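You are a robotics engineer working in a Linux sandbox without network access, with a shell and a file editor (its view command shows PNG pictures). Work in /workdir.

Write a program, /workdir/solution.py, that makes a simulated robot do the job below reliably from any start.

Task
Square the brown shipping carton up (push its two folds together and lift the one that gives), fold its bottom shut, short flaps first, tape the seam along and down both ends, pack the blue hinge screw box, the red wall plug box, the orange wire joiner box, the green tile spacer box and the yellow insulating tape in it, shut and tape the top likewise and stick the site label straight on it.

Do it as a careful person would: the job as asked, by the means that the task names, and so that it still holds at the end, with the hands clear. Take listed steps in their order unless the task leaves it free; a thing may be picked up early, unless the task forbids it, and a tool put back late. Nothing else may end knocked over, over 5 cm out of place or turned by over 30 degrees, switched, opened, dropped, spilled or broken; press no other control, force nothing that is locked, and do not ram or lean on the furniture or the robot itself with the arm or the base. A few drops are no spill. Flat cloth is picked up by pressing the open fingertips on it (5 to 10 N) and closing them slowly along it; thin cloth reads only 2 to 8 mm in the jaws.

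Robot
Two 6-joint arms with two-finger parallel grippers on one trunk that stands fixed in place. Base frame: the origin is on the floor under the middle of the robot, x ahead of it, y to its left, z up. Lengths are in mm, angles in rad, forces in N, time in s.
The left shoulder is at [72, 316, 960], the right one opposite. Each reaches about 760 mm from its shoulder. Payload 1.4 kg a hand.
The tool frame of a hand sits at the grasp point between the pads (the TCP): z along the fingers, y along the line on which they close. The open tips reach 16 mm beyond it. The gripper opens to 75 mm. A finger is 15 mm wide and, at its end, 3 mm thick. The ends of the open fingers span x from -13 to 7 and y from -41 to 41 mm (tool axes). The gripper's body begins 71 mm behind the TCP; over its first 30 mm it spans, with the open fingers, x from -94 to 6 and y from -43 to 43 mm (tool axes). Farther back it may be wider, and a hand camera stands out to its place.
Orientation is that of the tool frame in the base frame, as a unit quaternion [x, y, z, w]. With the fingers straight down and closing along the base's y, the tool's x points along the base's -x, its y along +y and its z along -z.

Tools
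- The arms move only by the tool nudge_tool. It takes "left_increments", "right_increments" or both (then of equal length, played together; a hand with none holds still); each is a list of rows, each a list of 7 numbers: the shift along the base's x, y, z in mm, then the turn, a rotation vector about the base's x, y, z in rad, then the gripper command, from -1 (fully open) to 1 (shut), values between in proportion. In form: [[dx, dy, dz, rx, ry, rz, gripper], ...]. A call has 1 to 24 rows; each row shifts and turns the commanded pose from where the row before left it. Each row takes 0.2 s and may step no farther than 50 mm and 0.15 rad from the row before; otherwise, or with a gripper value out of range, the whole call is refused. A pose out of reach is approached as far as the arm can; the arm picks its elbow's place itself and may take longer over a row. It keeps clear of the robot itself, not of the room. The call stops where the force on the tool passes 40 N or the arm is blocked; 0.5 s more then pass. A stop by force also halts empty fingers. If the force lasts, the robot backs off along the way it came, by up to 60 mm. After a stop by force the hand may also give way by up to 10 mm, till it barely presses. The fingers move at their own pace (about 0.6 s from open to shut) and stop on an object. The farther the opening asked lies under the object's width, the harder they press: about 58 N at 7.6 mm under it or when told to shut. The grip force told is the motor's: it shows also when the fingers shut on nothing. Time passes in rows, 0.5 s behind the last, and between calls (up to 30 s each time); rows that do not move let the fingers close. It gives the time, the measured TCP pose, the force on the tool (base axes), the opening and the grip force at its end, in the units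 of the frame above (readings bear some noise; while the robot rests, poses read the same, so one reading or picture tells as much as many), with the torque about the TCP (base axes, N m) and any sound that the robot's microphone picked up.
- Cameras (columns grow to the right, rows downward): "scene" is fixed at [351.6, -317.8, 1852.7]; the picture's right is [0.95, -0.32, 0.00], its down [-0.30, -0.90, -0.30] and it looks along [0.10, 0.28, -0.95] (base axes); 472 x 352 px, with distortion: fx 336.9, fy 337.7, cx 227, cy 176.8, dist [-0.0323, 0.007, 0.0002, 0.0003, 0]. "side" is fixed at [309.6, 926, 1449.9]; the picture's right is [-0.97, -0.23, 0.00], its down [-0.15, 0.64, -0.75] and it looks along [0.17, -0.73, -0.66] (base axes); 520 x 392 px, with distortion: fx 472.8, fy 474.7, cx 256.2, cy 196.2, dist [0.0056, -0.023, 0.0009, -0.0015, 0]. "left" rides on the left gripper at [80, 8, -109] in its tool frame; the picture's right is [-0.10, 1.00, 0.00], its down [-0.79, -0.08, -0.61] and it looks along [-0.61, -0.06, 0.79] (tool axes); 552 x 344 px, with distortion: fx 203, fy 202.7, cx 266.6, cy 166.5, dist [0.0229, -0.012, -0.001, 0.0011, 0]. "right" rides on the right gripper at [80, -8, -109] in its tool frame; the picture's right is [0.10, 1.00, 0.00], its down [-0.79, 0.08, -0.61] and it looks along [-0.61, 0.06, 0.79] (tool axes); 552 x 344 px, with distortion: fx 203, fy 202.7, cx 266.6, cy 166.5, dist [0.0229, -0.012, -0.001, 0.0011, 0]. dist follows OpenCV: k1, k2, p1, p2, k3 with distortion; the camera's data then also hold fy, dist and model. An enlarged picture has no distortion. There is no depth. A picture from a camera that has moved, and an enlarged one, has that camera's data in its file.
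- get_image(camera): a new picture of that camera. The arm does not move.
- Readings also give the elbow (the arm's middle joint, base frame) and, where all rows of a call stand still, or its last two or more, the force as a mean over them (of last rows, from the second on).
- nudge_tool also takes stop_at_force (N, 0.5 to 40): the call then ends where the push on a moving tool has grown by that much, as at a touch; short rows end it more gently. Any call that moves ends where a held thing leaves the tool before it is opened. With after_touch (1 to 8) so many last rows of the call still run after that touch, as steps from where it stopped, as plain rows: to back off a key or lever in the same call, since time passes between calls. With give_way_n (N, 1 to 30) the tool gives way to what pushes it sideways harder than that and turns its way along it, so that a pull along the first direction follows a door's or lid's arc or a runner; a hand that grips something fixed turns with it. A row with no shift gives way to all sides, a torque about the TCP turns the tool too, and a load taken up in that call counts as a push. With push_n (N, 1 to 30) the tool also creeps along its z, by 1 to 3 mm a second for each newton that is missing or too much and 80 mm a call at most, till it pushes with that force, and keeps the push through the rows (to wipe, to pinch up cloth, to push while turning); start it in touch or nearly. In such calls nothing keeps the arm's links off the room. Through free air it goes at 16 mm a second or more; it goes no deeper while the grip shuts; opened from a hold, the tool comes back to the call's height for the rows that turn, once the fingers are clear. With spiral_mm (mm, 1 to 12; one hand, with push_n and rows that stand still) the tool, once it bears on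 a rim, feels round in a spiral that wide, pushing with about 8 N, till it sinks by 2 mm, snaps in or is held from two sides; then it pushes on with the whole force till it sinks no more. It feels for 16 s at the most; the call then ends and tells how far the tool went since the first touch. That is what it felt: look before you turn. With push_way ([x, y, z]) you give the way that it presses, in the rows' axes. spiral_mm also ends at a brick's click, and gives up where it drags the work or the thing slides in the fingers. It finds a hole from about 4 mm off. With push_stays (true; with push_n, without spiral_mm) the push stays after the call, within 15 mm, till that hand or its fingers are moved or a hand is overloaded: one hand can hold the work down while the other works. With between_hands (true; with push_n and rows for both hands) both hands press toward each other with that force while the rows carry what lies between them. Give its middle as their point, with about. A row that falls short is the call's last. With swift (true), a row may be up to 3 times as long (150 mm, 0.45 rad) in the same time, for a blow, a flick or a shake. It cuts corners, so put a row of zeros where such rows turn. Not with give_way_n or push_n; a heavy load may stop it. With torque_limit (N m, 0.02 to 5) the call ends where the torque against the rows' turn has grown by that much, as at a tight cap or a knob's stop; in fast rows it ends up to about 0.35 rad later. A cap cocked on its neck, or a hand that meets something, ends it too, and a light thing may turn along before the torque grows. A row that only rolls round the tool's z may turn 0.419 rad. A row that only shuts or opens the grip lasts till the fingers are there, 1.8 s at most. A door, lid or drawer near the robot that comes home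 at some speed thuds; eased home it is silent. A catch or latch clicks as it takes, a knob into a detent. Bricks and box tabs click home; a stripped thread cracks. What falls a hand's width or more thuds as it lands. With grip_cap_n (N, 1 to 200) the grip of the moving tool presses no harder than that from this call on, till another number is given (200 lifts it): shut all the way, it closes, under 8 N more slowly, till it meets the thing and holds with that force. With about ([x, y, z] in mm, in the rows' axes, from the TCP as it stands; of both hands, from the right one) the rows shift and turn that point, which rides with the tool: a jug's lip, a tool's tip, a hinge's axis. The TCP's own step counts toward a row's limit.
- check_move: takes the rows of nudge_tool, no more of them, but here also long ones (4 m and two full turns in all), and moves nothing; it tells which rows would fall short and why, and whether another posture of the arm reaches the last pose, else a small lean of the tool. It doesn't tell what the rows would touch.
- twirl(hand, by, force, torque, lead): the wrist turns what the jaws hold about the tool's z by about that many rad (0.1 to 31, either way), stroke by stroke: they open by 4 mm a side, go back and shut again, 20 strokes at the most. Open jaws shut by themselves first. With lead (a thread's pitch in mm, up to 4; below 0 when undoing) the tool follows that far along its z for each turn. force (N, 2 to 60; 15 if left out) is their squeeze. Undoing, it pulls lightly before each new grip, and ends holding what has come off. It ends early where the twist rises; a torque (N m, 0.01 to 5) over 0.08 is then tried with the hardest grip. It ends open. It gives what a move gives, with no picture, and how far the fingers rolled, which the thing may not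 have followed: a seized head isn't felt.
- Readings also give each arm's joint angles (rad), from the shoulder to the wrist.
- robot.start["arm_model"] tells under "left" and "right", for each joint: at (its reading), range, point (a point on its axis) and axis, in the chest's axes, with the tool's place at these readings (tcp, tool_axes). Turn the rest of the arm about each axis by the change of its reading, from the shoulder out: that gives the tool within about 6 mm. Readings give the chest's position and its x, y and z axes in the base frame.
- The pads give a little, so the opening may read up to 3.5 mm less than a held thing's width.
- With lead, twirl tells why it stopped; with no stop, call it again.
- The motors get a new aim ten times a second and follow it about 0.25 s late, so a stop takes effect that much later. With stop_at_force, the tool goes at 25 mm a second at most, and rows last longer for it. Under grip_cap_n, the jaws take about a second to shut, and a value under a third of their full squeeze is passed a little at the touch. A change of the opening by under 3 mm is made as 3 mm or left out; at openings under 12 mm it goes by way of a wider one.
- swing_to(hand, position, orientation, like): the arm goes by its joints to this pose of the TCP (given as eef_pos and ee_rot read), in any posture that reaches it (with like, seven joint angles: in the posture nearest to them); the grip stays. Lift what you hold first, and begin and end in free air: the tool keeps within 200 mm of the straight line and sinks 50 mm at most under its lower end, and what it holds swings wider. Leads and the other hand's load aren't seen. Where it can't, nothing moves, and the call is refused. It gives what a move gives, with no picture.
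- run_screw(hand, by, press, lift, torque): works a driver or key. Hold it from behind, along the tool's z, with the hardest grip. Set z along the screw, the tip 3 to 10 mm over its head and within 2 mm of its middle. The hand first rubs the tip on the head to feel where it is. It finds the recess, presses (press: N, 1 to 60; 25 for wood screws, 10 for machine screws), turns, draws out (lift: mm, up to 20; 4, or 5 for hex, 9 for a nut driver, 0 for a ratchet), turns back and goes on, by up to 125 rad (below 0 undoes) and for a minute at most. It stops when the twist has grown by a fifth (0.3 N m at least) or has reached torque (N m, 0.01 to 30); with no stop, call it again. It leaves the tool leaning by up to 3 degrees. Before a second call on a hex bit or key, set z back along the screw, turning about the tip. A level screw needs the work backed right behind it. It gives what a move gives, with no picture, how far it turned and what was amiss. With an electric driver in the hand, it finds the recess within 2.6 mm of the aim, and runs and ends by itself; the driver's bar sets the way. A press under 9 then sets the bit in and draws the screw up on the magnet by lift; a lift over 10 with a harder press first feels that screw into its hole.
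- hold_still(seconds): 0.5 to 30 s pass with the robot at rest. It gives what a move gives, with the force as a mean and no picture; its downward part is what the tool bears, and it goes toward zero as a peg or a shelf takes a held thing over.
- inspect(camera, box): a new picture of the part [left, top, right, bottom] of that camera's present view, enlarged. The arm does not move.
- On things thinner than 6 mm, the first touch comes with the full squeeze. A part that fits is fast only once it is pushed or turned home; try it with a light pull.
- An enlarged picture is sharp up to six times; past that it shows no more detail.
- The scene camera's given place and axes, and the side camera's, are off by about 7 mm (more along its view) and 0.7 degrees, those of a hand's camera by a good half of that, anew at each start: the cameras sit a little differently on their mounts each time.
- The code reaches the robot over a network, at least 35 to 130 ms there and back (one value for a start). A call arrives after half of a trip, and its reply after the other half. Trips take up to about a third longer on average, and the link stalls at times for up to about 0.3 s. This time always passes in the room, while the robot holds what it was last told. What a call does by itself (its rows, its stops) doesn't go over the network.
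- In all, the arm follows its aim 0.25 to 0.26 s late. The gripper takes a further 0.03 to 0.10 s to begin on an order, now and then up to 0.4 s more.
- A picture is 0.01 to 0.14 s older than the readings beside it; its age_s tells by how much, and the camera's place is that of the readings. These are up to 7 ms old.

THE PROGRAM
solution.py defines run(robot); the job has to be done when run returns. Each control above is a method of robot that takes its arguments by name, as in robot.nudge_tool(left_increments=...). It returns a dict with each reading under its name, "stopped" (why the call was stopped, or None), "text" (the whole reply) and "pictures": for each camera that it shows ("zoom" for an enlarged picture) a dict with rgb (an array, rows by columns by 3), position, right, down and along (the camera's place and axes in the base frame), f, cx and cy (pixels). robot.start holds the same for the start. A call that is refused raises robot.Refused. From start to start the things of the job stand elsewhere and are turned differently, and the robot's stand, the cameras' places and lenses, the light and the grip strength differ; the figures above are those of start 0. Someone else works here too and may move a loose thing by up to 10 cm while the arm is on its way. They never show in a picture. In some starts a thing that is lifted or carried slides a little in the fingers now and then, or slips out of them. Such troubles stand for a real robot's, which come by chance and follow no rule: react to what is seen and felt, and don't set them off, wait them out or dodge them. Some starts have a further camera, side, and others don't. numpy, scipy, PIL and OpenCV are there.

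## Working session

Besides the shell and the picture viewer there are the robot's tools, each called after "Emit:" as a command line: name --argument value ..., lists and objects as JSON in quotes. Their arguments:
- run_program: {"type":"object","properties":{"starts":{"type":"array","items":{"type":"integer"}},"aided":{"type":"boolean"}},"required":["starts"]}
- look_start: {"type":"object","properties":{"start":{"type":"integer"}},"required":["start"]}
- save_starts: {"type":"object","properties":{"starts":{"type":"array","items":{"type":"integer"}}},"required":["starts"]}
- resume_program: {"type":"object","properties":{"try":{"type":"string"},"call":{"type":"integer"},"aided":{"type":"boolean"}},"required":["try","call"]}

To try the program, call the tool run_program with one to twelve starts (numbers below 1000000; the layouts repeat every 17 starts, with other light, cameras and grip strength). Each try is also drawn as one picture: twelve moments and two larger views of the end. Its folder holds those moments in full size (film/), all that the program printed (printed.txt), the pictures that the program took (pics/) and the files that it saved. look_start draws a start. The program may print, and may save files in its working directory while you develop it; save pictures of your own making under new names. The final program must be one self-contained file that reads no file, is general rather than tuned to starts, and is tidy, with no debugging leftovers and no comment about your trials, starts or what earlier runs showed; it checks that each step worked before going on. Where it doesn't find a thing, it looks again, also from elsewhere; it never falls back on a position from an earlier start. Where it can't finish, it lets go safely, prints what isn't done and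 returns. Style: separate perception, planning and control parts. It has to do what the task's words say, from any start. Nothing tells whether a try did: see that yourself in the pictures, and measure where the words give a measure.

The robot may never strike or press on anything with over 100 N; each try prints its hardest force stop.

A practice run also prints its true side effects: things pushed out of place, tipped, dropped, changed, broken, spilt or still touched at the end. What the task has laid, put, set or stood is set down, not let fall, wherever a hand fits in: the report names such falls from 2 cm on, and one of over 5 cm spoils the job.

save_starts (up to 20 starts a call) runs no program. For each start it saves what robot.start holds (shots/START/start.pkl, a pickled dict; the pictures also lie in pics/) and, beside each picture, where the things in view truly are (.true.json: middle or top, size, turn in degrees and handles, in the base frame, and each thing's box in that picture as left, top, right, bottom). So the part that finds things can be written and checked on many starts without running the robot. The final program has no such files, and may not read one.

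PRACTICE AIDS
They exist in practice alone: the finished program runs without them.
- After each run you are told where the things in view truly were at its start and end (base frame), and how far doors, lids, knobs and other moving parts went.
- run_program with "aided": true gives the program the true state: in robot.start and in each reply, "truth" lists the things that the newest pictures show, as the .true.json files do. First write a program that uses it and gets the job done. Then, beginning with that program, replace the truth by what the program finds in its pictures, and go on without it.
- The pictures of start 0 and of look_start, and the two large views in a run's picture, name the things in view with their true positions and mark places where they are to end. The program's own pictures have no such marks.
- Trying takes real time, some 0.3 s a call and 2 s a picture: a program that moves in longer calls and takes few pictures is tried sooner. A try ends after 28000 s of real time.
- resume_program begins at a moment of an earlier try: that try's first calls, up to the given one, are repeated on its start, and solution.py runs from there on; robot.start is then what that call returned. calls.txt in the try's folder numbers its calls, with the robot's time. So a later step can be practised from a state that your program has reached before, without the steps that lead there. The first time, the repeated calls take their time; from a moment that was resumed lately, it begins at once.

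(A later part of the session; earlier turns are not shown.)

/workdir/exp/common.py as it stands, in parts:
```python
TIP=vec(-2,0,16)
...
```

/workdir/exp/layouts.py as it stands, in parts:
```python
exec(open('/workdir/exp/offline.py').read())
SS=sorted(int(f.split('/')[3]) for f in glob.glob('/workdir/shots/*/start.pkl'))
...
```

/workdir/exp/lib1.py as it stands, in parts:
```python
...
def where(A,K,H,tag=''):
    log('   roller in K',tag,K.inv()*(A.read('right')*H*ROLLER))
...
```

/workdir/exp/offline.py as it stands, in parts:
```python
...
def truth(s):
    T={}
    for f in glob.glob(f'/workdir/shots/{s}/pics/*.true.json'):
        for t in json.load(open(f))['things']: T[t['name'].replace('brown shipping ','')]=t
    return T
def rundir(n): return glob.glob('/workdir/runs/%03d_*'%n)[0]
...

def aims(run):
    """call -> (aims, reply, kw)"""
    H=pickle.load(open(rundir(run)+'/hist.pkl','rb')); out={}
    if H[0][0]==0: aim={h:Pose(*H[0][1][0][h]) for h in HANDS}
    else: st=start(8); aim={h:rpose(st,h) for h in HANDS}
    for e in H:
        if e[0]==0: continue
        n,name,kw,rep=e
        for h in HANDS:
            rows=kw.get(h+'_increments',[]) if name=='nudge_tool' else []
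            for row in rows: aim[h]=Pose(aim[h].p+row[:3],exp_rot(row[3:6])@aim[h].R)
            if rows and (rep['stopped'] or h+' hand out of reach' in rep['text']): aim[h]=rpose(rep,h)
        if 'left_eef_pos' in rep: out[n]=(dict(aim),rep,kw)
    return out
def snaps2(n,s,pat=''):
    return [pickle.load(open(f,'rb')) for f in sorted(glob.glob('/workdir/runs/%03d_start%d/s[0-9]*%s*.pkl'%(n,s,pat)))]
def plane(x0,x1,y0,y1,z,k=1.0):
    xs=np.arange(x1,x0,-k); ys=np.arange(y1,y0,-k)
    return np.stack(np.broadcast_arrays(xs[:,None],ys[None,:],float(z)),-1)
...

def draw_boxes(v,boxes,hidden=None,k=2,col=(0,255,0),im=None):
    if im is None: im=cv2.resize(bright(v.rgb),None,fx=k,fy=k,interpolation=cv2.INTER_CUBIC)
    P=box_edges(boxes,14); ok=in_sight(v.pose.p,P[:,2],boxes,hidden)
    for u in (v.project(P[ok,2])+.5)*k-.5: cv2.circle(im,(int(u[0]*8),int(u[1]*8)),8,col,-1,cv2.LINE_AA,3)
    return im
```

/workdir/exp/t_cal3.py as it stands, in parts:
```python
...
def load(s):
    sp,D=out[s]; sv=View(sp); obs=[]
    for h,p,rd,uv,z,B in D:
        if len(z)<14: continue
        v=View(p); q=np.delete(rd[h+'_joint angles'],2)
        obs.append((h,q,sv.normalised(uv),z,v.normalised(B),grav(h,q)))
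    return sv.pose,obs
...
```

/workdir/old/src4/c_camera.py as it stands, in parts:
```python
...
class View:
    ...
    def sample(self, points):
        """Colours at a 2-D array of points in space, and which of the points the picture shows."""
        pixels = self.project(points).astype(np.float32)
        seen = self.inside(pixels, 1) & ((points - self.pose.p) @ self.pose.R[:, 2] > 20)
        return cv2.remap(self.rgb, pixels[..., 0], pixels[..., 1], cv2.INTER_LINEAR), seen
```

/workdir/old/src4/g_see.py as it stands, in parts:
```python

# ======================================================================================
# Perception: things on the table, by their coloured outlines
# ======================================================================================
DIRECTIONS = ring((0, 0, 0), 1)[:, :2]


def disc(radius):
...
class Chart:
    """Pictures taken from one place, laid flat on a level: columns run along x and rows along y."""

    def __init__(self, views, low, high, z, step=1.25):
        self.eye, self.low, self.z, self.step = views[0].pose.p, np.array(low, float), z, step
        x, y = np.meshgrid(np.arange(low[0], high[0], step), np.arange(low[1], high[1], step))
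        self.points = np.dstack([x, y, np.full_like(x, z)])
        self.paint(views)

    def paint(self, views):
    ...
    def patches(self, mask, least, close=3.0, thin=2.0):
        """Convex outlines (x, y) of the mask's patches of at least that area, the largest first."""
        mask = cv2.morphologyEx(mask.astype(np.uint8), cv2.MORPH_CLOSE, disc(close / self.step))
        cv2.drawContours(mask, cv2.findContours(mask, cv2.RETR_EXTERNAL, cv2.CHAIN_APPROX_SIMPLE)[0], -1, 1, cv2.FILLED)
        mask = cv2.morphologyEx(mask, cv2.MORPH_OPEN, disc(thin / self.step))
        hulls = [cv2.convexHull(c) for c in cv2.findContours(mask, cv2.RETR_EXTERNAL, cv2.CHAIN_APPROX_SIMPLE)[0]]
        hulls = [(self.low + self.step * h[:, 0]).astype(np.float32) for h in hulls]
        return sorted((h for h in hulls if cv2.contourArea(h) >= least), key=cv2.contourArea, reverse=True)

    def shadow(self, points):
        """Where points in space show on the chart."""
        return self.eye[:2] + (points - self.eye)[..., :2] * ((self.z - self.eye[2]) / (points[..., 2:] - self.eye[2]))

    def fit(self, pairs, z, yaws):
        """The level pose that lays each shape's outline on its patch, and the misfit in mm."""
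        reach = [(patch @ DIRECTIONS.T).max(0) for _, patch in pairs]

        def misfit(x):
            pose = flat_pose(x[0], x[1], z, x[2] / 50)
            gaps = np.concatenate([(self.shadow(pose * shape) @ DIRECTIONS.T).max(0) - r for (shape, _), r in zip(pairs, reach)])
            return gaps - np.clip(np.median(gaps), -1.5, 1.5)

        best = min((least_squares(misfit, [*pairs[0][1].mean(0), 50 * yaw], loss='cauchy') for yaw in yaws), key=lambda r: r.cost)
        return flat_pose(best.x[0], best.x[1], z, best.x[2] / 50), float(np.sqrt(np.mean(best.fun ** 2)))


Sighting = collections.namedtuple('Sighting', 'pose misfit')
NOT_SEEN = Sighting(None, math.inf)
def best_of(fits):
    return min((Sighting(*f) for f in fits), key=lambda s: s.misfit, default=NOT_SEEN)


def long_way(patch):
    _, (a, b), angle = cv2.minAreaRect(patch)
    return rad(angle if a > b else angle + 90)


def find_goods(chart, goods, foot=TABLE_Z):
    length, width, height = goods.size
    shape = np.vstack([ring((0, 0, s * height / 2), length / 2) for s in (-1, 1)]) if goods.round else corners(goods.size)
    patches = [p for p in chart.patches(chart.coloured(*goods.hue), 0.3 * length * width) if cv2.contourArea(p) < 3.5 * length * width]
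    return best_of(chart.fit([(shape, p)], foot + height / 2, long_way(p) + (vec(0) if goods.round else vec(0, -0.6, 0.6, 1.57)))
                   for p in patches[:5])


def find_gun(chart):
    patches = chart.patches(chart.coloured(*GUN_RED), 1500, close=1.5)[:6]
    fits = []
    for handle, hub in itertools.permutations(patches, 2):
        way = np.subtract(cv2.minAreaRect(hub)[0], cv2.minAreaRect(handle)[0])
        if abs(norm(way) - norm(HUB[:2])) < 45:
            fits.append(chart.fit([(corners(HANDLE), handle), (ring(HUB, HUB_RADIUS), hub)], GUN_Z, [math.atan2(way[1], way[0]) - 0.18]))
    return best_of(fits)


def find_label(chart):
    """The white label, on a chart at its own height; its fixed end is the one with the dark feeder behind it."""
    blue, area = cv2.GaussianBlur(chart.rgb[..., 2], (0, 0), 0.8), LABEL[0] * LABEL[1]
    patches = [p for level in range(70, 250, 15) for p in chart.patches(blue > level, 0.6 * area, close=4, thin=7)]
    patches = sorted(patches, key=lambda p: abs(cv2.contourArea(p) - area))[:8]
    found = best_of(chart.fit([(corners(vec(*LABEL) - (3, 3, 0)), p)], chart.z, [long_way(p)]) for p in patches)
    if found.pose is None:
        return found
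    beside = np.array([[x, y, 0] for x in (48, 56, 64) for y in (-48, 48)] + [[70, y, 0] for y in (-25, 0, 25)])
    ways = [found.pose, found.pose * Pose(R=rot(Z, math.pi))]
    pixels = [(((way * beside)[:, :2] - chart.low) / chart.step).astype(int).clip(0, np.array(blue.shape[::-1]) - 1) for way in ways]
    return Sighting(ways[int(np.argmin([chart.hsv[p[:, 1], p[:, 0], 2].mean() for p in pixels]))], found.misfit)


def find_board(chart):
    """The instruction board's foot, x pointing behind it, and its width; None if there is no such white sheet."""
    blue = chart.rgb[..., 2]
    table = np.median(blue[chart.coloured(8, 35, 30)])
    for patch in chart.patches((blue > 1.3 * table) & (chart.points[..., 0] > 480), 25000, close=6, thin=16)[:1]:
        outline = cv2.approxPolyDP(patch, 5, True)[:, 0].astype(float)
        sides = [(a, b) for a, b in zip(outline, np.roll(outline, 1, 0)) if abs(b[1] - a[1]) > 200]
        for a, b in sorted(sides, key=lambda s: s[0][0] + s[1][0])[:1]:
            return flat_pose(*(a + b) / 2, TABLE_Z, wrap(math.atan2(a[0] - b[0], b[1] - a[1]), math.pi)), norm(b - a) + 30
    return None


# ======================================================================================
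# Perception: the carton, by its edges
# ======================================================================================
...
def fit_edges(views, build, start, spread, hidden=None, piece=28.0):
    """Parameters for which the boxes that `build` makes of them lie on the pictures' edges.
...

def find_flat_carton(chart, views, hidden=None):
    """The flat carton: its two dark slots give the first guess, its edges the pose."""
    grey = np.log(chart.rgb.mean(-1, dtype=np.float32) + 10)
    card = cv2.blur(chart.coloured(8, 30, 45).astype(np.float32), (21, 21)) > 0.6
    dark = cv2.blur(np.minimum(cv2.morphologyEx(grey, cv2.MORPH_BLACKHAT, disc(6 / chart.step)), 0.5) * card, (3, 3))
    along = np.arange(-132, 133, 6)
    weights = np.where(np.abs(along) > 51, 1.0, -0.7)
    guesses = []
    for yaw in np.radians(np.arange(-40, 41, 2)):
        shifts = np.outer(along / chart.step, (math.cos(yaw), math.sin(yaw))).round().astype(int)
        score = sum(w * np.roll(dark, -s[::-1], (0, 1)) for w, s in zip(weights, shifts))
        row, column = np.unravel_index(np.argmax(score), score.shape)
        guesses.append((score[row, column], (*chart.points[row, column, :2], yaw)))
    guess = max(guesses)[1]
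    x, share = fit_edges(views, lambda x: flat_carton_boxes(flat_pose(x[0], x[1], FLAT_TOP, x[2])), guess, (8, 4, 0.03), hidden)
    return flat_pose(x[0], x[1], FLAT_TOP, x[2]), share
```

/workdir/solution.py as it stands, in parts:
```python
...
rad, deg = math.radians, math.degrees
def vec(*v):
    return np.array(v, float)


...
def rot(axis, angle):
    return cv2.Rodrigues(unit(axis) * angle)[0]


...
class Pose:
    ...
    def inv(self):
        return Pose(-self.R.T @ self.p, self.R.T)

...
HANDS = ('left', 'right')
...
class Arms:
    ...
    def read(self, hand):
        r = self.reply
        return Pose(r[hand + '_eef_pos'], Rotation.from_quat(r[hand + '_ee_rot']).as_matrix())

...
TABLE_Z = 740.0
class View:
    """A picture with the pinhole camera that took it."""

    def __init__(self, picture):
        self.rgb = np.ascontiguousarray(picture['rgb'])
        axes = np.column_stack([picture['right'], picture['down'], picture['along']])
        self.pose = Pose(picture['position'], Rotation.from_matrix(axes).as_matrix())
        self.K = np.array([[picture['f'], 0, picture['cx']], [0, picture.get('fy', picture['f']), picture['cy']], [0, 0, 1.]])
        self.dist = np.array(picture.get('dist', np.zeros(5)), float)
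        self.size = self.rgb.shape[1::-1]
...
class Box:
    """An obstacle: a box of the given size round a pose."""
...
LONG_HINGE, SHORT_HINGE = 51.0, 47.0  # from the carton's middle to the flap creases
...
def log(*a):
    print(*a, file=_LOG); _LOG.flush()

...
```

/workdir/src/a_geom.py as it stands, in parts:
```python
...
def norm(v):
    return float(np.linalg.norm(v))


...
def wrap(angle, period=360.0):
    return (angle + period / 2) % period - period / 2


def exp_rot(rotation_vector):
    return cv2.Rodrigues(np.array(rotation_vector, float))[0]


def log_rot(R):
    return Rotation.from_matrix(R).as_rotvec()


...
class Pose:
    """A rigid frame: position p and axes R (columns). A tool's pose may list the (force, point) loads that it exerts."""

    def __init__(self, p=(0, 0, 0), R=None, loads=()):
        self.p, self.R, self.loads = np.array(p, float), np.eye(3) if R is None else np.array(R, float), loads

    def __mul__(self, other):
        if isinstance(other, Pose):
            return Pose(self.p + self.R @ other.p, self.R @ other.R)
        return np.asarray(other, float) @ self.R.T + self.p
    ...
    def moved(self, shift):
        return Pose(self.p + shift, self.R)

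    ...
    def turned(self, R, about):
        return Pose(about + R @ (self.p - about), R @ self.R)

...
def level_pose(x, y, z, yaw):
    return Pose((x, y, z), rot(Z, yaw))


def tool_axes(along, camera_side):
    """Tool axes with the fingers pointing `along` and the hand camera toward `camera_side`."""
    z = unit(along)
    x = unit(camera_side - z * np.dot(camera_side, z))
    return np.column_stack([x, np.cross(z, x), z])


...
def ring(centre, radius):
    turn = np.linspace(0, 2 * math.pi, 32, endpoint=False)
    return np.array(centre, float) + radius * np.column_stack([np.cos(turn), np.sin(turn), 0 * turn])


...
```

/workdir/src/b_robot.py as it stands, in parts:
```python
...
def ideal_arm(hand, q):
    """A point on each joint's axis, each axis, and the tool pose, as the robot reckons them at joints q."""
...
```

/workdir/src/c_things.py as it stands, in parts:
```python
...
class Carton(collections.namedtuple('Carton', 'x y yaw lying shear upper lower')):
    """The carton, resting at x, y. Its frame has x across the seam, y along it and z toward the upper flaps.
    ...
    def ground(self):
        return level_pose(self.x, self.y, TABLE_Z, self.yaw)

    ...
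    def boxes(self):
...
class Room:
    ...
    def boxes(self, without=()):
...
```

```bash
cd /workdir
cat > src/d_camera.py <<'E'


# ======================================================================================
# PERCEPTION: pictures
# ======================================================================================
class View:
    """A picture with the pinhole camera that took it."""

    def __init__(self, picture, pose=None):
        self.rgb = np.ascontiguousarray(picture['rgb'])
        axes = np.column_stack([picture['right'], picture['down'], picture['along']])
        self.pose = pose or Pose(picture['position'], Rotation.from_matrix(axes).as_matrix())
        self.K = np.array([[picture['f'], 0, picture['cx']], [0, picture.get('fy', picture['f']), picture['cy']], [0, 0, 1.]])
        self.dist = np.array(picture.get('dist', np.zeros(5)), float)
        self.size = np.array(self.rgb.shape[1::-1])

    def seen_from(self, pose):
        view = copy.copy(self)
        view.pose = pose
        return view

    def project(self, points):
        c = self.pose.inv() * points
        depth = np.maximum(c[..., 2], 1e-3)
        x, y = np.clip(c[..., 0] / depth, -9, 9), np.clip(c[..., 1] / depth, -9, 9)
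        k1, k2, p1, p2 = self.dist[:4]
        r2 = np.minimum(x * x + y * y, 2.8)
        g = 1 + k1 * r2 + k2 * r2 * r2
        u = x * g + 2 * p1 * x * y + p2 * (r2 + 2 * x * x)
        v = y * g + p1 * (r2 + 2 * y * y) + 2 * p2 * x * y
        return np.stack([self.K[0, 0] * u + self.K[0, 2], self.K[1, 1] * v + self.K[1, 2]], -1)

    def normalised(self, pixels):
        return cv2.undistortPoints(pixels.reshape(-1, 1, 2), self.K, self.dist).reshape(pixels.shape)

    def inside(self, pixels, margin=0):
        return np.all((pixels >= margin) & (pixels <= self.size - 1 - margin), -1)

    def sample(self, points):
        """Colours at a 2-D array of points in space, and which of the points the picture shows."""
        pixels = self.project(points).astype(np.float32)
        seen = self.inside(pixels, 1) & ((points - self.pose.p) @ self.pose.R[:, 2] > 20)
        return cv2.remap(self.rgb, pixels[..., 0], pixels[..., 1], cv2.INTER_LINEAR), seen

    def window(self, points):
        """The box of pixels, shaped like the picture, that holds the points."""
        pixels = self.project(points)
        low, high = pixels.min(0), pixels.max(0)
        half = np.clip(((high - low) / self.size).max(), 1 / 6, 1) * self.size / 2
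        middle = np.clip((low + high) / 2, half, self.size - half)
        return [int(round(v)) for v in (*(middle - half), *(middle + half))]


def disc(radius):
    return cv2.getStructuringElement(cv2.MORPH_ELLIPSE, (2 * round(radius) + 1,) * 2)


DIRECTIONS = ring((0, 0, 0), 1)[:, :2]


class Chart:
    """Pictures taken from one place, laid flat on a level: columns run along x and rows along y."""

    def __init__(self, views, low, high, z, step=1.25):
        self.eye, self.low, self.z, self.step = views[0].pose.p, np.array(low, float), z, step
        x, y = np.meshgrid(np.arange(low[0], high[0], step), np.arange(low[1], high[1], step))
        self.points = np.dstack([x, y, np.full_like(x, z)])
        self.paint(views)

    def paint(self, views):
        self.rgb = np.zeros(self.points.shape, np.uint8)
        for view in views:
            colours, seen = view.sample(self.points)
            self.rgb[seen] = colours[seen]
        self.hsv = cv2.cvtColor(cv2.GaussianBlur(self.rgb, (0, 0), 0.8), cv2.COLOR_RGB2HSV).astype(np.int16)

    def coloured(self, low, high, saturation):
        hue = (self.hsv[..., 0] - low) % 180
        return (hue <= high - low) & (self.hsv[..., 1] >= saturation) & (self.hsv[..., 2] > 25)

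    def patches(self, mask, least, close=3.0, thin=2.0):
        """Convex outlines (x, y) of the mask's patches of at least that area, the largest first."""
        mask = cv2.morphologyEx(mask.astype(np.uint8), cv2.MORPH_CLOSE, disc(close / self.step))
        cv2.drawContours(mask, cv2.findContours(mask, cv2.RETR_EXTERNAL, cv2.CHAIN_APPROX_SIMPLE)[0], -1, 1, cv2.FILLED)
        mask = cv2.morphologyEx(mask, cv2.MORPH_OPEN, disc(thin / self.step))
        hulls = [cv2.convexHull(c) for c in cv2.findContours(mask, cv2.RETR_EXTERNAL, cv2.CHAIN_APPROX_SIMPLE)[0]]
        hulls = [(self.low + self.step * h[:, 0]).astype(np.float32) for h in hulls]
        return sorted((h for h in hulls if cv2.contourArea(h) >= least), key=cv2.contourArea, reverse=True)

    def shadow(self, points):
        """Where points in space show on the chart."""
        return self.eye[:2] + (points - self.eye)[..., :2] * ((self.z - self.eye[2]) / (points[..., 2:] - self.eye[2]))

    def fit(self, pairs, z, yaws):
        """The level pose that lays each shape's outline on its patch, and the misfit in mm."""
        reach = [(patch @ DIRECTIONS.T).max(0) for _, patch in pairs]

        def misfit(x):
            pose = level_pose(x[0], x[1], z, x[2])
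            gaps = np.concatenate([(self.shadow(pose * shape) @ DIRECTIONS.T).max(0) - r for (shape, _), r in zip(pairs, reach)])
            return gaps - np.clip(np.median(gaps), -1.5, 1.5)

        best = min((least_squares(misfit, [*pairs[0][1].mean(0), yaw], loss='cauchy') for yaw in yaws), key=lambda r: r.cost)
        return level_pose(best.x[0], best.x[1], z, best.x[2]), float(np.sqrt(np.mean(best.fun ** 2)))
E
python3 - <<'E'
s=open('/workdir/old/src4/g_see.py').read()
a=s.index('Sighting = '); b=s.index('# ======================================================================================\n# Perception: the carton')
head='''

# ======================================================================================
# PERCEPTION: things on the table, by their coloured outlines
# ======================================================================================
'''
t=s[a:b].rstrip()+'\n'
t=t.replace('return rad(angle if a > b else angle + 90)','return angle if a > b else angle + 90').replace('vec(0, -0.6, 0.6, 1.57)','vec(0, -35, 35, 90)').replace('goods.hue','goods.colour')
t=t.replace('[math.atan2(way[1], way[0]) - 0.18]','[deg(math.atan2(way[1], way[0])) - 11]').replace('rot(Z, math.pi)','rot(Z, 180)')
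t=t[:t.index('def find_board')]+'''def find_board(chart):
    """The middle of the white instruction board's foot, x pointing behind it."""
    blue = chart.rgb[..., 2]
    table, fits = np.median(blue[chart.coloured(8, 35, 30)]), []
    for level in (1.2, 1.35, 1.5, 1.7):
        for patch in chart.patches((blue > level * table) & (chart.points[..., 0] > 480), 25000, close=6, thin=16):
            outline = cv2.approxPolyDP(patch, 5, True)[:, 0].astype(float)
            sides = [(a, b) for a, b in zip(outline, np.roll(outline, 1, 0)) if abs(b[1] - a[1]) > 200]
            for a, b in sorted(sides, key=lambda s: s[0][0] + s[1][0])[:1]:
                yaw = wrap(deg(math.atan2(a[0] - b[0], b[1] - a[1])), 180)
                fits.append((level_pose(*(a + b) / 2, TABLE_Z, yaw), abs(norm(b - a) - 405) / 15))
    return best_of(fits)
'''
open('/workdir/src/e_find.py','w').write(head+t)
t=s[b:s.index('def find_flat_carton')].replace('# Perception: the carton, by its edges','# PERCEPTION: the carton, by its edges')
t+='''def fit_carton(views, guess, hidden, spread):
    """The carton near a guess, and the share of its edges that were found; `spread` is in mm and degrees."""
    flat = guess.shear == FLAT
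    start = (guess.x, guess.y, guess.yaw) + (() if flat else (guess.shear,) if guess.lying else (guess.shear, *guess.upper))
    spreads = (spread, spread, spread / 4, spread / 2) + tuple(spread / 2 if angle else 2 for angle in guess.upper)

    def carton(x):
        return guess.but(x=x[0], y=x[1], yaw=x[2], shear=FLAT if flat else x[3], upper=tuple(x[4:]) or guess.upper)

    x, share = fit_edges(views, lambda x: carton(x).boxes(), start, spreads[:len(start)], hidden)
    return carton(x), share


def guess_flat_carton(chart):
    """The flat carton, roughly, from the two dark slots between its flaps."""
    grey = np.log(chart.rgb.mean(-1, dtype=np.float32) + 10)
    card = cv2.blur(chart.coloured(8, 30, 45).astype(np.float32), (21, 21)) > 0.6
    dark = cv2.blur(np.minimum(cv2.morphologyEx(grey, cv2.MORPH_BLACKHAT, disc(6 / chart.step)), 0.5) * card, (3, 3))
    along = np.arange(-132, 133, 6)
    weights = np.where(np.abs(along) > LONG_HINGE, 1.0, -0.7)
    guesses = []
    for yaw in range(-40, 41, 2):
        shifts = np.outer(along / chart.step, (cos(yaw), sin(yaw))).round().astype(int)
        score = sum(w * np.roll(dark, -s[::-1], (0, 1)) for w, s in zip(weights, shifts))
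        row, column = np.unravel_index(np.argmax(score), score.shape)
        guesses.append((score[row, column], (*chart.points[row, column], yaw)))
    slots = level_pose(*max(guesses)[1])
    return Carton(*(slots * (50 * Y))[:2], slots.yaw, True, FLAT, UP, UP)
'''
open('/workdir/src/f_edges.py','w').write('\n\n'+t)
E
cat > src/g_calib.py <<'E'


# ======================================================================================
# PERCEPTION: calibration of the cameras and the joints against each other
# ======================================================================================
FINGER_EDGES = (((5.5, 41, 13.5), (5.5, 45.1, -10.2)), ((5.5, 45.1, -10.2), (5.5, 55, -34)),
                ((-6.5, 37.5, 14.8), (-25.6, 37.5, -10.7)))
SCENE_DOUBT = vec(5, 5, 9, 0.008, 0.008, 0.008)
ARM_DOUBT = vec(0.01, 0.012, 0.015, 0.035, 0.025, 0.045, 6, 6, 6, 0.008, 0.008, 0.008, 0.006, 0.006, 0.006)

# One picture by a hand at joints q: marks on the table, and their directions from the camera.
Shot = collections.namedtuple('Shot', 'q marks directions')


def find_mount(hand, views):
    """The hand camera's place in the tool frame, from the outline of the open fingers in its pictures."""
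    blend = views[0].seen_from(Pose(2 * TABLE_Z * Z) * MOUNT[hand])
    blend.rgb = np.mean([view.rgb for view in views], 0)
    lines = [(vec(*a) * (1, s, 1), vec(*b) * (1, s, 1)) for a, b in FINGER_EDGES for s in (-1, 1)]

    def fingers(shift):
        return [Box(Pose((a + b) / 2 + shift + 2 * TABLE_Z * Z, tool_axes(b - a, X)), (0, 0, norm(b - a))) for a, b in lines]

    shift, share = fit_edges([blend], fingers, (0, 0, 0), (3.5, 3.5, 3.5), piece=8)
    return MOUNT[hand].moved(-shift) if share > 0.7 else MOUNT[hand]


def texture(rgb):
    grey = np.log(rgb.mean(-1, dtype=np.float32) + 8)
    return cv2.GaussianBlur(grey, (0, 0), 1.2) - cv2.GaussianBlur(grey, (0, 0), 7)


class Marks:
    """The stains and scratches on the table and on the flat carton, as the scene camera shows them."""
    PATCH = 14

    def __init__(self, views, carton):
        chart = Chart(views, (170, -720), (930, 620), TABLE_Z)
        local = carton.ground.inv() * chart.points
        on_carton = (np.abs(local[..., 0]) < 141) & (np.abs(local[..., 1] + 85) < 211)
        chart.points[on_carton, 2] += np.interp(local[on_carton, 1], (-50, 120), (13, 8))
        chart.paint(views)
        hsv = cv2.cvtColor(cv2.GaussianBlur(chart.rgb, (0, 0), 2), cv2.COLOR_RGB2HSV)
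        _, saturation, value = np.median(hsv[300:800, 150:400].reshape(-1, 3), 0)
        dark = cv2.morphologyEx(((hsv[..., 1] > saturation + 60) | (hsv[..., 2] < 0.62 * value)).astype(np.uint8), cv2.MORPH_OPEN, disc(3))
        pale = cv2.morphologyEx((hsv[..., 1] < 0.45 * saturation).astype(np.uint8), cv2.MORPH_OPEN, disc(12))
        bare = 1 - cv2.dilate(dark | pale, np.ones((45, 45)))
        self.points, self.step, self.texture = chart.points, chart.step, texture(chart.rgb)
        self.spots = cv2.goodFeaturesToTrack(self.texture, 600, 0.004, 12, mask=bare, blockSize=9)[:, 0].astype(int)

    def match(self, view, search):
        """The marks that a hand's picture shows within `search` chart pixels of their places, and where in it."""
        colours, seen = view.sample(self.points)
        seen &= np.linalg.norm(self.points - view.pose.p, axis=-1) < 2.2 * (view.pose.p[2] - TABLE_Z)
        seen = cv2.erode(seen.astype(np.uint8), np.ones((2 * self.PATCH + 1,) * 2), borderValue=0)
        wide, found = np.pad(texture(colours), search), []
        for x, y in self.spots[seen[self.spots[:, 1], self.spots[:, 0]] > 0] - self.PATCH:
            size = 2 * self.PATCH + 1
            likeness = cv2.matchTemplate(wide[y:y + size + 2 * search, x:x + size + 2 * search],
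                                         self.texture[y:y + size, x:x + size], cv2.TM_CCOEFF_NORMED)
            _, best, _, (i, j) = cv2.minMaxLoc(likeness)
            if best > 0.75 and 0 < i < 2 * search and 0 < j < 2 * search:
                peak = [(a - c) / (2 * (a - 2 * b + c) - 1e-9) for a, b, c in (likeness[j, i - 1:i + 2], likeness[j - 1:j + 2, i])]
                mark = self.points[y + self.PATCH, x + self.PATCH]
                found.append((mark, mark + self.step * vec(i - search + peak[0], j - search + peak[1], 0)))
        marks, shown = np.array(found).reshape(-1, 2, 3).transpose(1, 0, 2)
        return marks, view.project(shown)

    def shot(self, view, q):
        """The marks in a hand's picture that agree on one place of its camera; None if they are too few."""
        for search, tolerance in ((32, 2.5), (6, 1.2), (3, 0.8)):
            marks, pixels = self.match(view, search)
            if len(marks) < 10:
                return None
            directions, back = view.normalised(pixels), view.pose.inv()
            found, turn, shift, agree = cv2.solvePnPRansac(marks, directions, np.eye(3), None, log_rot(back.R).reshape(3, 1),
                                                           back.p.reshape(3, 1), True, 300, tolerance / view.K[0, 0])
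            if not found or len(agree) < 10:
                return None
            view = view.seen_from(Pose(shift.ravel(), exp_rot(turn.ravel())).inv())
        return Shot(q, marks[agree.ravel()], directions[agree.ravel()])


def calibrate(scene, mounts, shots):
    """The scene camera's pose and the two arms that best explain the hands' shots, and the misfit in pixels."""
    def models(x):
        shift, turn = np.split(x[:6] * SCENE_DOUBT, 2)
        arms = {}
        for hand, errors in zip(HANDS, x[6:].reshape(2, -1) * ARM_DOUBT):
            zeros, stand_shift, stand_turn, mount_turn = np.split(errors, (6, 9, 12))
            arms[hand] = Arm(hand, zeros, stand_shift, stand_turn, mounts[hand].turned(exp_rot(mount_turn), TIP))
        return Pose(scene.p + shift, exp_rot(turn) @ scene.R), arms

    def misfit(x):
        camera, arms = models(x)
        doubts, gaps = [x], []
        for hand, arm in arms.items():
            tools = [arm.tool(shot.q) for shot in shots[hand]]
            doubts.append(np.mean([tool.p - ideal_arm(hand, shot.q)[2].p for tool, shot in zip(tools, shots[hand])], 0) / 3)
            for tool, shot in zip(tools, shots[hand]):
                rays = (shot.marks - scene.p) @ scene.R @ camera.R.T
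                seen = (tool * arm.mount).inv() * (camera.p + rays * (shot.marks[:, 2:] - camera.p[2]) / rays[:, 2:])
                gap = 200 * (seen[:, :2] / seen[:, 2:] - shot.directions).ravel()
                gaps.append(gap / (1 + gap ** 2 / 4) ** 0.25 * min(1, math.sqrt(20 / len(shot.marks))))
        return np.concatenate(doubts + gaps)

    best = least_squares(misfit, np.zeros(6 + 2 * len(ARM_DOUBT)), diff_step=1e-4, max_nfev=25)
    return (*models(best.x), float(np.sqrt(np.mean(best.fun[len(best.x) + 6:] ** 2))))
E
python3 - <<'E'
s=open('/workdir/exp/offline.py').read()
s=s[:s.index('def aims(run)')]+s[s.index('def snaps2'):s.index('def plane')]+s[s.index('def draw_boxes'):]
open('/workdir/exp/offline.py','w').write(s)
E
mkdir -p old/exp4; cd exp; mv $(ls | grep -v offline.py) ../old/exp4/; cd ..
cat > exp/t_cal.py <<'E'
exec(open('/workdir/exp/offline.py').read())
import time
TC=pickle.load(open('/workdir/old/truecams.pkl','rb'))
for s in (8,3,13,2):
    t0=time.time()
    views=[View(p[0]) for p in snaps2(57,s,'whole')+snaps2(57,s,'tile')]; T=truth(s)
    ch=Chart(views,(150,-750),(1000,650),TABLE_Z)
    c,share=fit_carton(views,guess_flat_carton(Chart(views,(170,-450),(750,400),753.5)),None,8)
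    M=Marks(views,c); shots={}; mounts={}
    for h in HANDS:
        mounts[h]=find_mount(h,[View(start(s)['pictures'][h])]); shots[h]=[]
        for p,rd,tr in snaps2(57,s,'p_'+h):
            q=np.delete(rd[h+'_joint angles'],2); sh=M.shot(View(p,Arm(h).tool(q)*mounts[h]),q)
            if sh: shots[h].append(sh)
    t1=time.time()
    cam,arms,mis=calibrate(views[0].pose,mounts,shots)
    print(s,'shots',[[len(x.marks) for x in shots[h]] for h in HANDS],'misfit %.2f'%mis,'t %.0f %.0f'%(t1-t0,time.time()-t1),'share %.2f'%share)
    for h in HANDS: print('   ',h,arms[h].zeros*1000,np.mean([arms[h].tool(x.q).p-ideal_arm(h,x.q)[2].p for x in shots[h]],0))
    views=[v.seen_from(cam) for v in views]; ch=Chart(views,(150,-750),(1000,650),TABLE_Z)
    c,share=fit_carton(views,c,None,20); print('    carton',vec(c.x,c.y,c.yaw)-(*T['carton']['centre'][:2],T['carton']['yaw']+90),'%.2f'%share,'cam err',cam.p-TC[s][0])
    for g in GOODS:
        f=find_goods(ch,g); print('    ',g.name[:5],f.pose and (f.pose.p-T[g.name]['centre']),'%.1f'%f.misfit,end='')
    print(); f=find_gun(ch); print('    gun',f.pose and (f.pose.p,f.pose.yaw),f.misfit,T.get('red tape gun',{}).get('handles'))
    f=find_board(ch); print('    board',f.pose and (f.pose.p,f.pose.yaw),f.misfit)
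E
python3 exp/t_cal.py
```

```text
8 shots [[26, 25, 13, 15, 31, 34, 51, 46, 24, 30, 25], [13, 30, 31, 36, 19, 26, 31, 24, 19, 34, 34, 23, 23]] misfit 0.60 t 8 2 share 1.00
    left [  0.9   5.6   9.2 -20.3  -6.    4.4] [-1.1  0.1  0.1]
    right [ -7.9  -7.   12.4  21.3  -6.7 -40.1] [-0.2 -2.4 -1.5]
    carton [-1.1 -0.5 -0.3] 1.00 cam err [5.2 2.  2.4]
     blue  [0.9 0.1 0. ] 1.1     red w [0.6 0.4 0. ] 0.7     orang [ 0.6 -1.5  0. ] 0.8     green [ 0.8 -0.5  0. ] 0.8     yello [ 1.2 -0.2  0.5] 0.3
    gun (array([ 406.2, -413.5,  769. ]), 3.422487088190354) 2.10654404714002 None
    board (array([ 765. , -103.8,  740. ]), 0.0) 0.0
3 shots [[11, 16, 10, 26, 15, 32, 28, 18, 14, 23], [11, 16, 14, 29, 10, 17, 18, 17, 15, 24, 15]] misfit 0.73 t 9 2 share 1.00
    left [  5.1  13.9  -4.9 -23.4  18.4  40.8] [ 0.1 -0.1  3. ]
    right [ -5.6   0.8   6.9 -12.3   2.5 -26.9] [-0.  -1.9  0.8]
    carton [ 1.3 -1.5 -0.2] 1.00 cam err [2.2 1.3 2.8]
     blue  [ 3.9 -4.6  0. ] 2.0     red w [4.9 0.1 0. ] 1.0     orang [ 4.6 -0.8  0. ] 1.4     green [ 4.3 -1.6  0. ] 1.1     yello [ 5.2 -3.8  0.5] 0.3
    gun (array([ 447.4, -419.3,  769. ]), 10.073606325981219) 1.5122420268310466 [[441.0, -418.0, 769.0]]
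    board (array([680. , -43.8, 740. ]), 12.295266422998154) 0.38964278497729005
13 shots [[28, 49, 18, 31, 60, 25, 76, 56, 38, 44, 20, 15], [33, 42, 36, 43, 22, 25, 31, 40, 45, 23, 40, 59, 35, 31]] misfit 0.53 t 9 2 share 0.99
    left [  7.5   1.6   8.3 -16.6  39.5  52.1] [1.1 1.2 0.8]
    right [ -4.7  -1.4  -4.4  24.2 -25.7 -60.5] [ 1.4 -1.2 -0.8]
    carton [ 2.3  1.3 -0.2] 0.99 cam err [-2.4  0.  -0.3]
     blue  [64.2  4.5  0. ] 31.4     red w [2.9 1.6 0. ] 7.2     orang [3.6 2.1 0. ] 1.0     green [3.6 1.4 0. ] 0.6     yello [3.5 1.2 0.5] 0.4
    gun (array([ 308.3, -408. ,  769. ]), 1.6366901557086622) 1.9208716543492625 None
    board (array([ 668.8, -101.2,  740. ]), 0.0) 0.0
2 shots [[35, 21, 38, 24, 44, 36, 74, 62, 32, 47, 35], [32, 37, 32, 18, 14, 18, 26, 36, 34, 24, 38, 55, 35, 36]] misfit 0.53 t 9 2 share 1.00
    left [ 1.9 10.2  6.6 22.2 -3.4 27.2] [-1.8  3.2 -1.5]
    right [ -3.  -12.6   0.7  67.3  18.3  10.4] [-1.  -5.4 -3.7]
    carton [-1.7 -1.4 -0.5] 1.00 cam err [ 1.6 -0.6  3. ]
     blue  [ 1.8 -0.6  0. ] 1.7     red w [-0.1  0.1  0. ] 0.7     orang [-0.2 -0.2  0. ] 0.7     green [ 1.  -0.5  0. ] 1.0     yello [ 0.8 -1.8  0.5] 0.4
    gun (array([ 336.9, -365.6,  769. ]), -7.043778604524935) 1.5206266570951312 None
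    board (array([ 605.6, -151.9,  740. ]), -2.6425452940647176) 0.11216414166239777
```

```bash
cd /workdir; python3 - <<'E'
exec(open('/workdir/exp/offline.py').read())
SS=sorted(int(f.split('/')[3]) for f in glob.glob('/workdir/shots/*/start.pkl'))
C=np.array([start(s)['chest position'] for s in SS]); print(C.min(0),C.max(0))
E=[];P=[];S=[]
for s in SS:
    st=start(s); S.append(st['pictures']['scene']['position'])
    for h in HANDS:
        T=ideal_arm(h,np.delete(st[h+'_joint angles'],2))[2]; E.append(T.p-st[h+'_eef_pos']); P.append(st[h+'_eef_pos'])
print(np.abs(E).max(0)); P=np.array(P); print(P[0::2].min(0),P[0::2].max(0),P[1::2].min(0),P[1::2].max(0)); print(np.min(S,0),np.max(S,0))
H=pickle.load(open(rundir(52)+'/hist.pkl','rb'))
for e in H[-3:]: print(e[1],[k for k in e[3]][:30])
E
./lg 51 | grep -E 'roller in K|true gun|rip|snap' | cut -c1-170 | tail -32
```

```text
[ -0.2  -0.2 959.8] [  0.2   0.2 960.3]
[0.7 0.5 0.6]
[197.1 174.4 957.4] [ 362.8  606.4 1031.2] [ 260.1 -439.7  955. ] [ 326.1   -5.3 1013.6]
[ -96.  -515.8 1803. ] [ 743.2  392.4 2221.9]
nudge_tool ['stopped', 'text', 'time_s', 'left_eef_pos', 'left_ee_rot', 'left_wrist_force', 'left_mean force', 'left_torque', 'left_grip_width', 'left_grip_force', 'left_joint angles', 'left_elbow', 'right_eef_pos', 'right_ee_rot', 'right_wrist_force', 'right_mean force', 'right_torque', 'right_grip_width', 'right_grip_force', 'right_joint angles', 'right_elbow', "left joints allow a turn about the tool's z of", 'chest position', 'chest axes', 'truth']
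nudge_tool ['stopped', 'text', 'time_s', 'left_eef_pos', 'left_ee_rot', 'left_wrist_force', 'left_torque', 'left_grip_width', 'left_grip_force', 'left_joint angles', 'left_elbow', 'right_eef_pos', 'right_ee_rot', 'right_wrist_force', 'right_torque', 'right_grip_width', 'right_grip_force', 'right_joint angles', 'right_elbow', "left joints allow a turn about the tool's z of", 'chest position', 'chest axes', 'truth']
inspect ['stopped', 'text', '1.54 times; it has an f, cx and cy of its own', 'truth']
 roller in K left [0.3 145.3 -8.8]
 roller in K lleg4 [0.9 128.8 -13. ]
 roller in K lleg6 [-0.2 124.8 -14.2]
 roller in K lleg7 [0.3 120.8 -13.9]
true gun age 0 roller [4.3 138. -10.7] in hand [256.3 -46.4 100.9] [36. -0.6 25.5] phi -71.1 tau 9.2 tilt 85 yaw 75.0
 roller in K lleg8 [0.1 118.5 -14.1]
 roller in K lleg9 [-0.4 114.4 -15.1]
true gun age 0 roller [3.3 136.9 -10.7] in hand [255.3 -41.2 102.8] [34.8 1.3 26. ] phi -70.8 tau 9.2 tilt 85 yaw 75.0
 roller in K az8 [-3.1 104. -16.2]
true gun age 0 roller [6.5 135.2 -10.4] in hand [253.9 -32.4 106.6] [33.6 2.3 25.5] phi -69.8 tau 9.7 tilt 84 yaw 66.0
 roller in K lup46 [-2.5 103.5 -6.5]
true gun age 0 roller [7.2 133.1 -0.5] in hand [253.3 -34.1 106.3] [33.1 2.9 25.8] phi -69.9 tau 8.9 tilt 85 yaw 66.0
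 #249 t347 nudge L [388.3 -65.5 958.9] F[-1.7 -3.8 20.8] w58.0 R [415.2 95.4 1161.6] F[-1.7 4.7 -7.3] w22.9 heard: rip
 roller in K lup36 [-2.4 103. 5.3]
true gun age 0 roller [8.8 133.8 10.7] in hand [253.5 -33.1 108.1] [34.3 3.4 25.1] phi -69.2 tau 9.1 tilt 85 yaw 66.0
 #251 t348 nudge L [388.3 -65.5 958.9] F[-2.3 -4.5 21.7] w58.0 R [415.5 95.5 1167.9] F[-0.3 6.4 -6.8] w22.9 heard: rip
 roller in K lup26 [-2.1 103.1 11.6]
true gun age 0 roller [7.3 136.2 16.6] in hand [254.8 -30.7 106.9] [34.4 3.2 25.8] phi -69.8 tau 9.7 tilt 85 yaw 66.0
 roller in K lup18 [-1.7 102.9 22.6]
true gun age 0 roller [8.7 133. 28.7] in hand [253.1 -33.6 107.2] [33.7 4.1 25. ] phi -69.5 tau 8.9 tilt 84 yaw 66.0
 #255 t354 nudge L [388.4 -65.6 958.9] F[-1.8 -3.9 21.1] w58.0 R [443.5 0.1 1213.7] F[2.1 0.4 -1.6] w21.8 heard: rip
 roller in K ledge [-3.3 104.8 67.9]
true gun age 0 roller [7.5 106.2 68.7] in hand [254.2 -62.9 104.3] [36.9 -8.5 25.8] phi -70.1 tau 24.6 tilt 88 yaw 95.0
 #257 t357 nudge L [388.7 -65.5 958.9] F[-1.7 -3.9 20.6] w58.0 R [443.2 0.2 1205.2] F[-0.9 -1. 1.8] w21.8 heard: rip
 roller in K lpress [-4.8 101.1 58.2]
true gun age 0 roller [0. 102.9 64.9] in hand [248.4 -57.7 106.3] [30.9 -8.3 25.3] phi -69.6 tau 24.6 tilt 90 yaw 99.0
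 #259 t359 nudge L [388.7 -65.5 958.9] F[-2.2 -2.8 20.6] w58.0 R [443.4 -83.8 1202.9] F[1. 0.4 3. ] w21.8 heard: rip, rip
 roller in K lroll [-6.5 21.6 57.3]
true gun age 0 roller [-6.9 27.4 64.7] in hand [251.2 -53.5 104.2] [32.8 -5.2 24.8] phi -70.0 tau 25.8 tilt 91 yaw 102.0
 #261 t363 nudge L [388.9 -65.8 958.7] F[-2.6 -2.5 20.8] w58.0 R [423.9 -299.3 1255.2] F[0.4 0. -6. ] w21.8 heard: snap
 roller in K away [-2.6 -193. 110. ]
true gun age 0 roller [6.9 -184.9 118.6] in hand [246.6 -50.3 117.2] [32.1 -6.8 25.6] phi -66.9 tau 27.5 tilt 88 yaw 83.0
```

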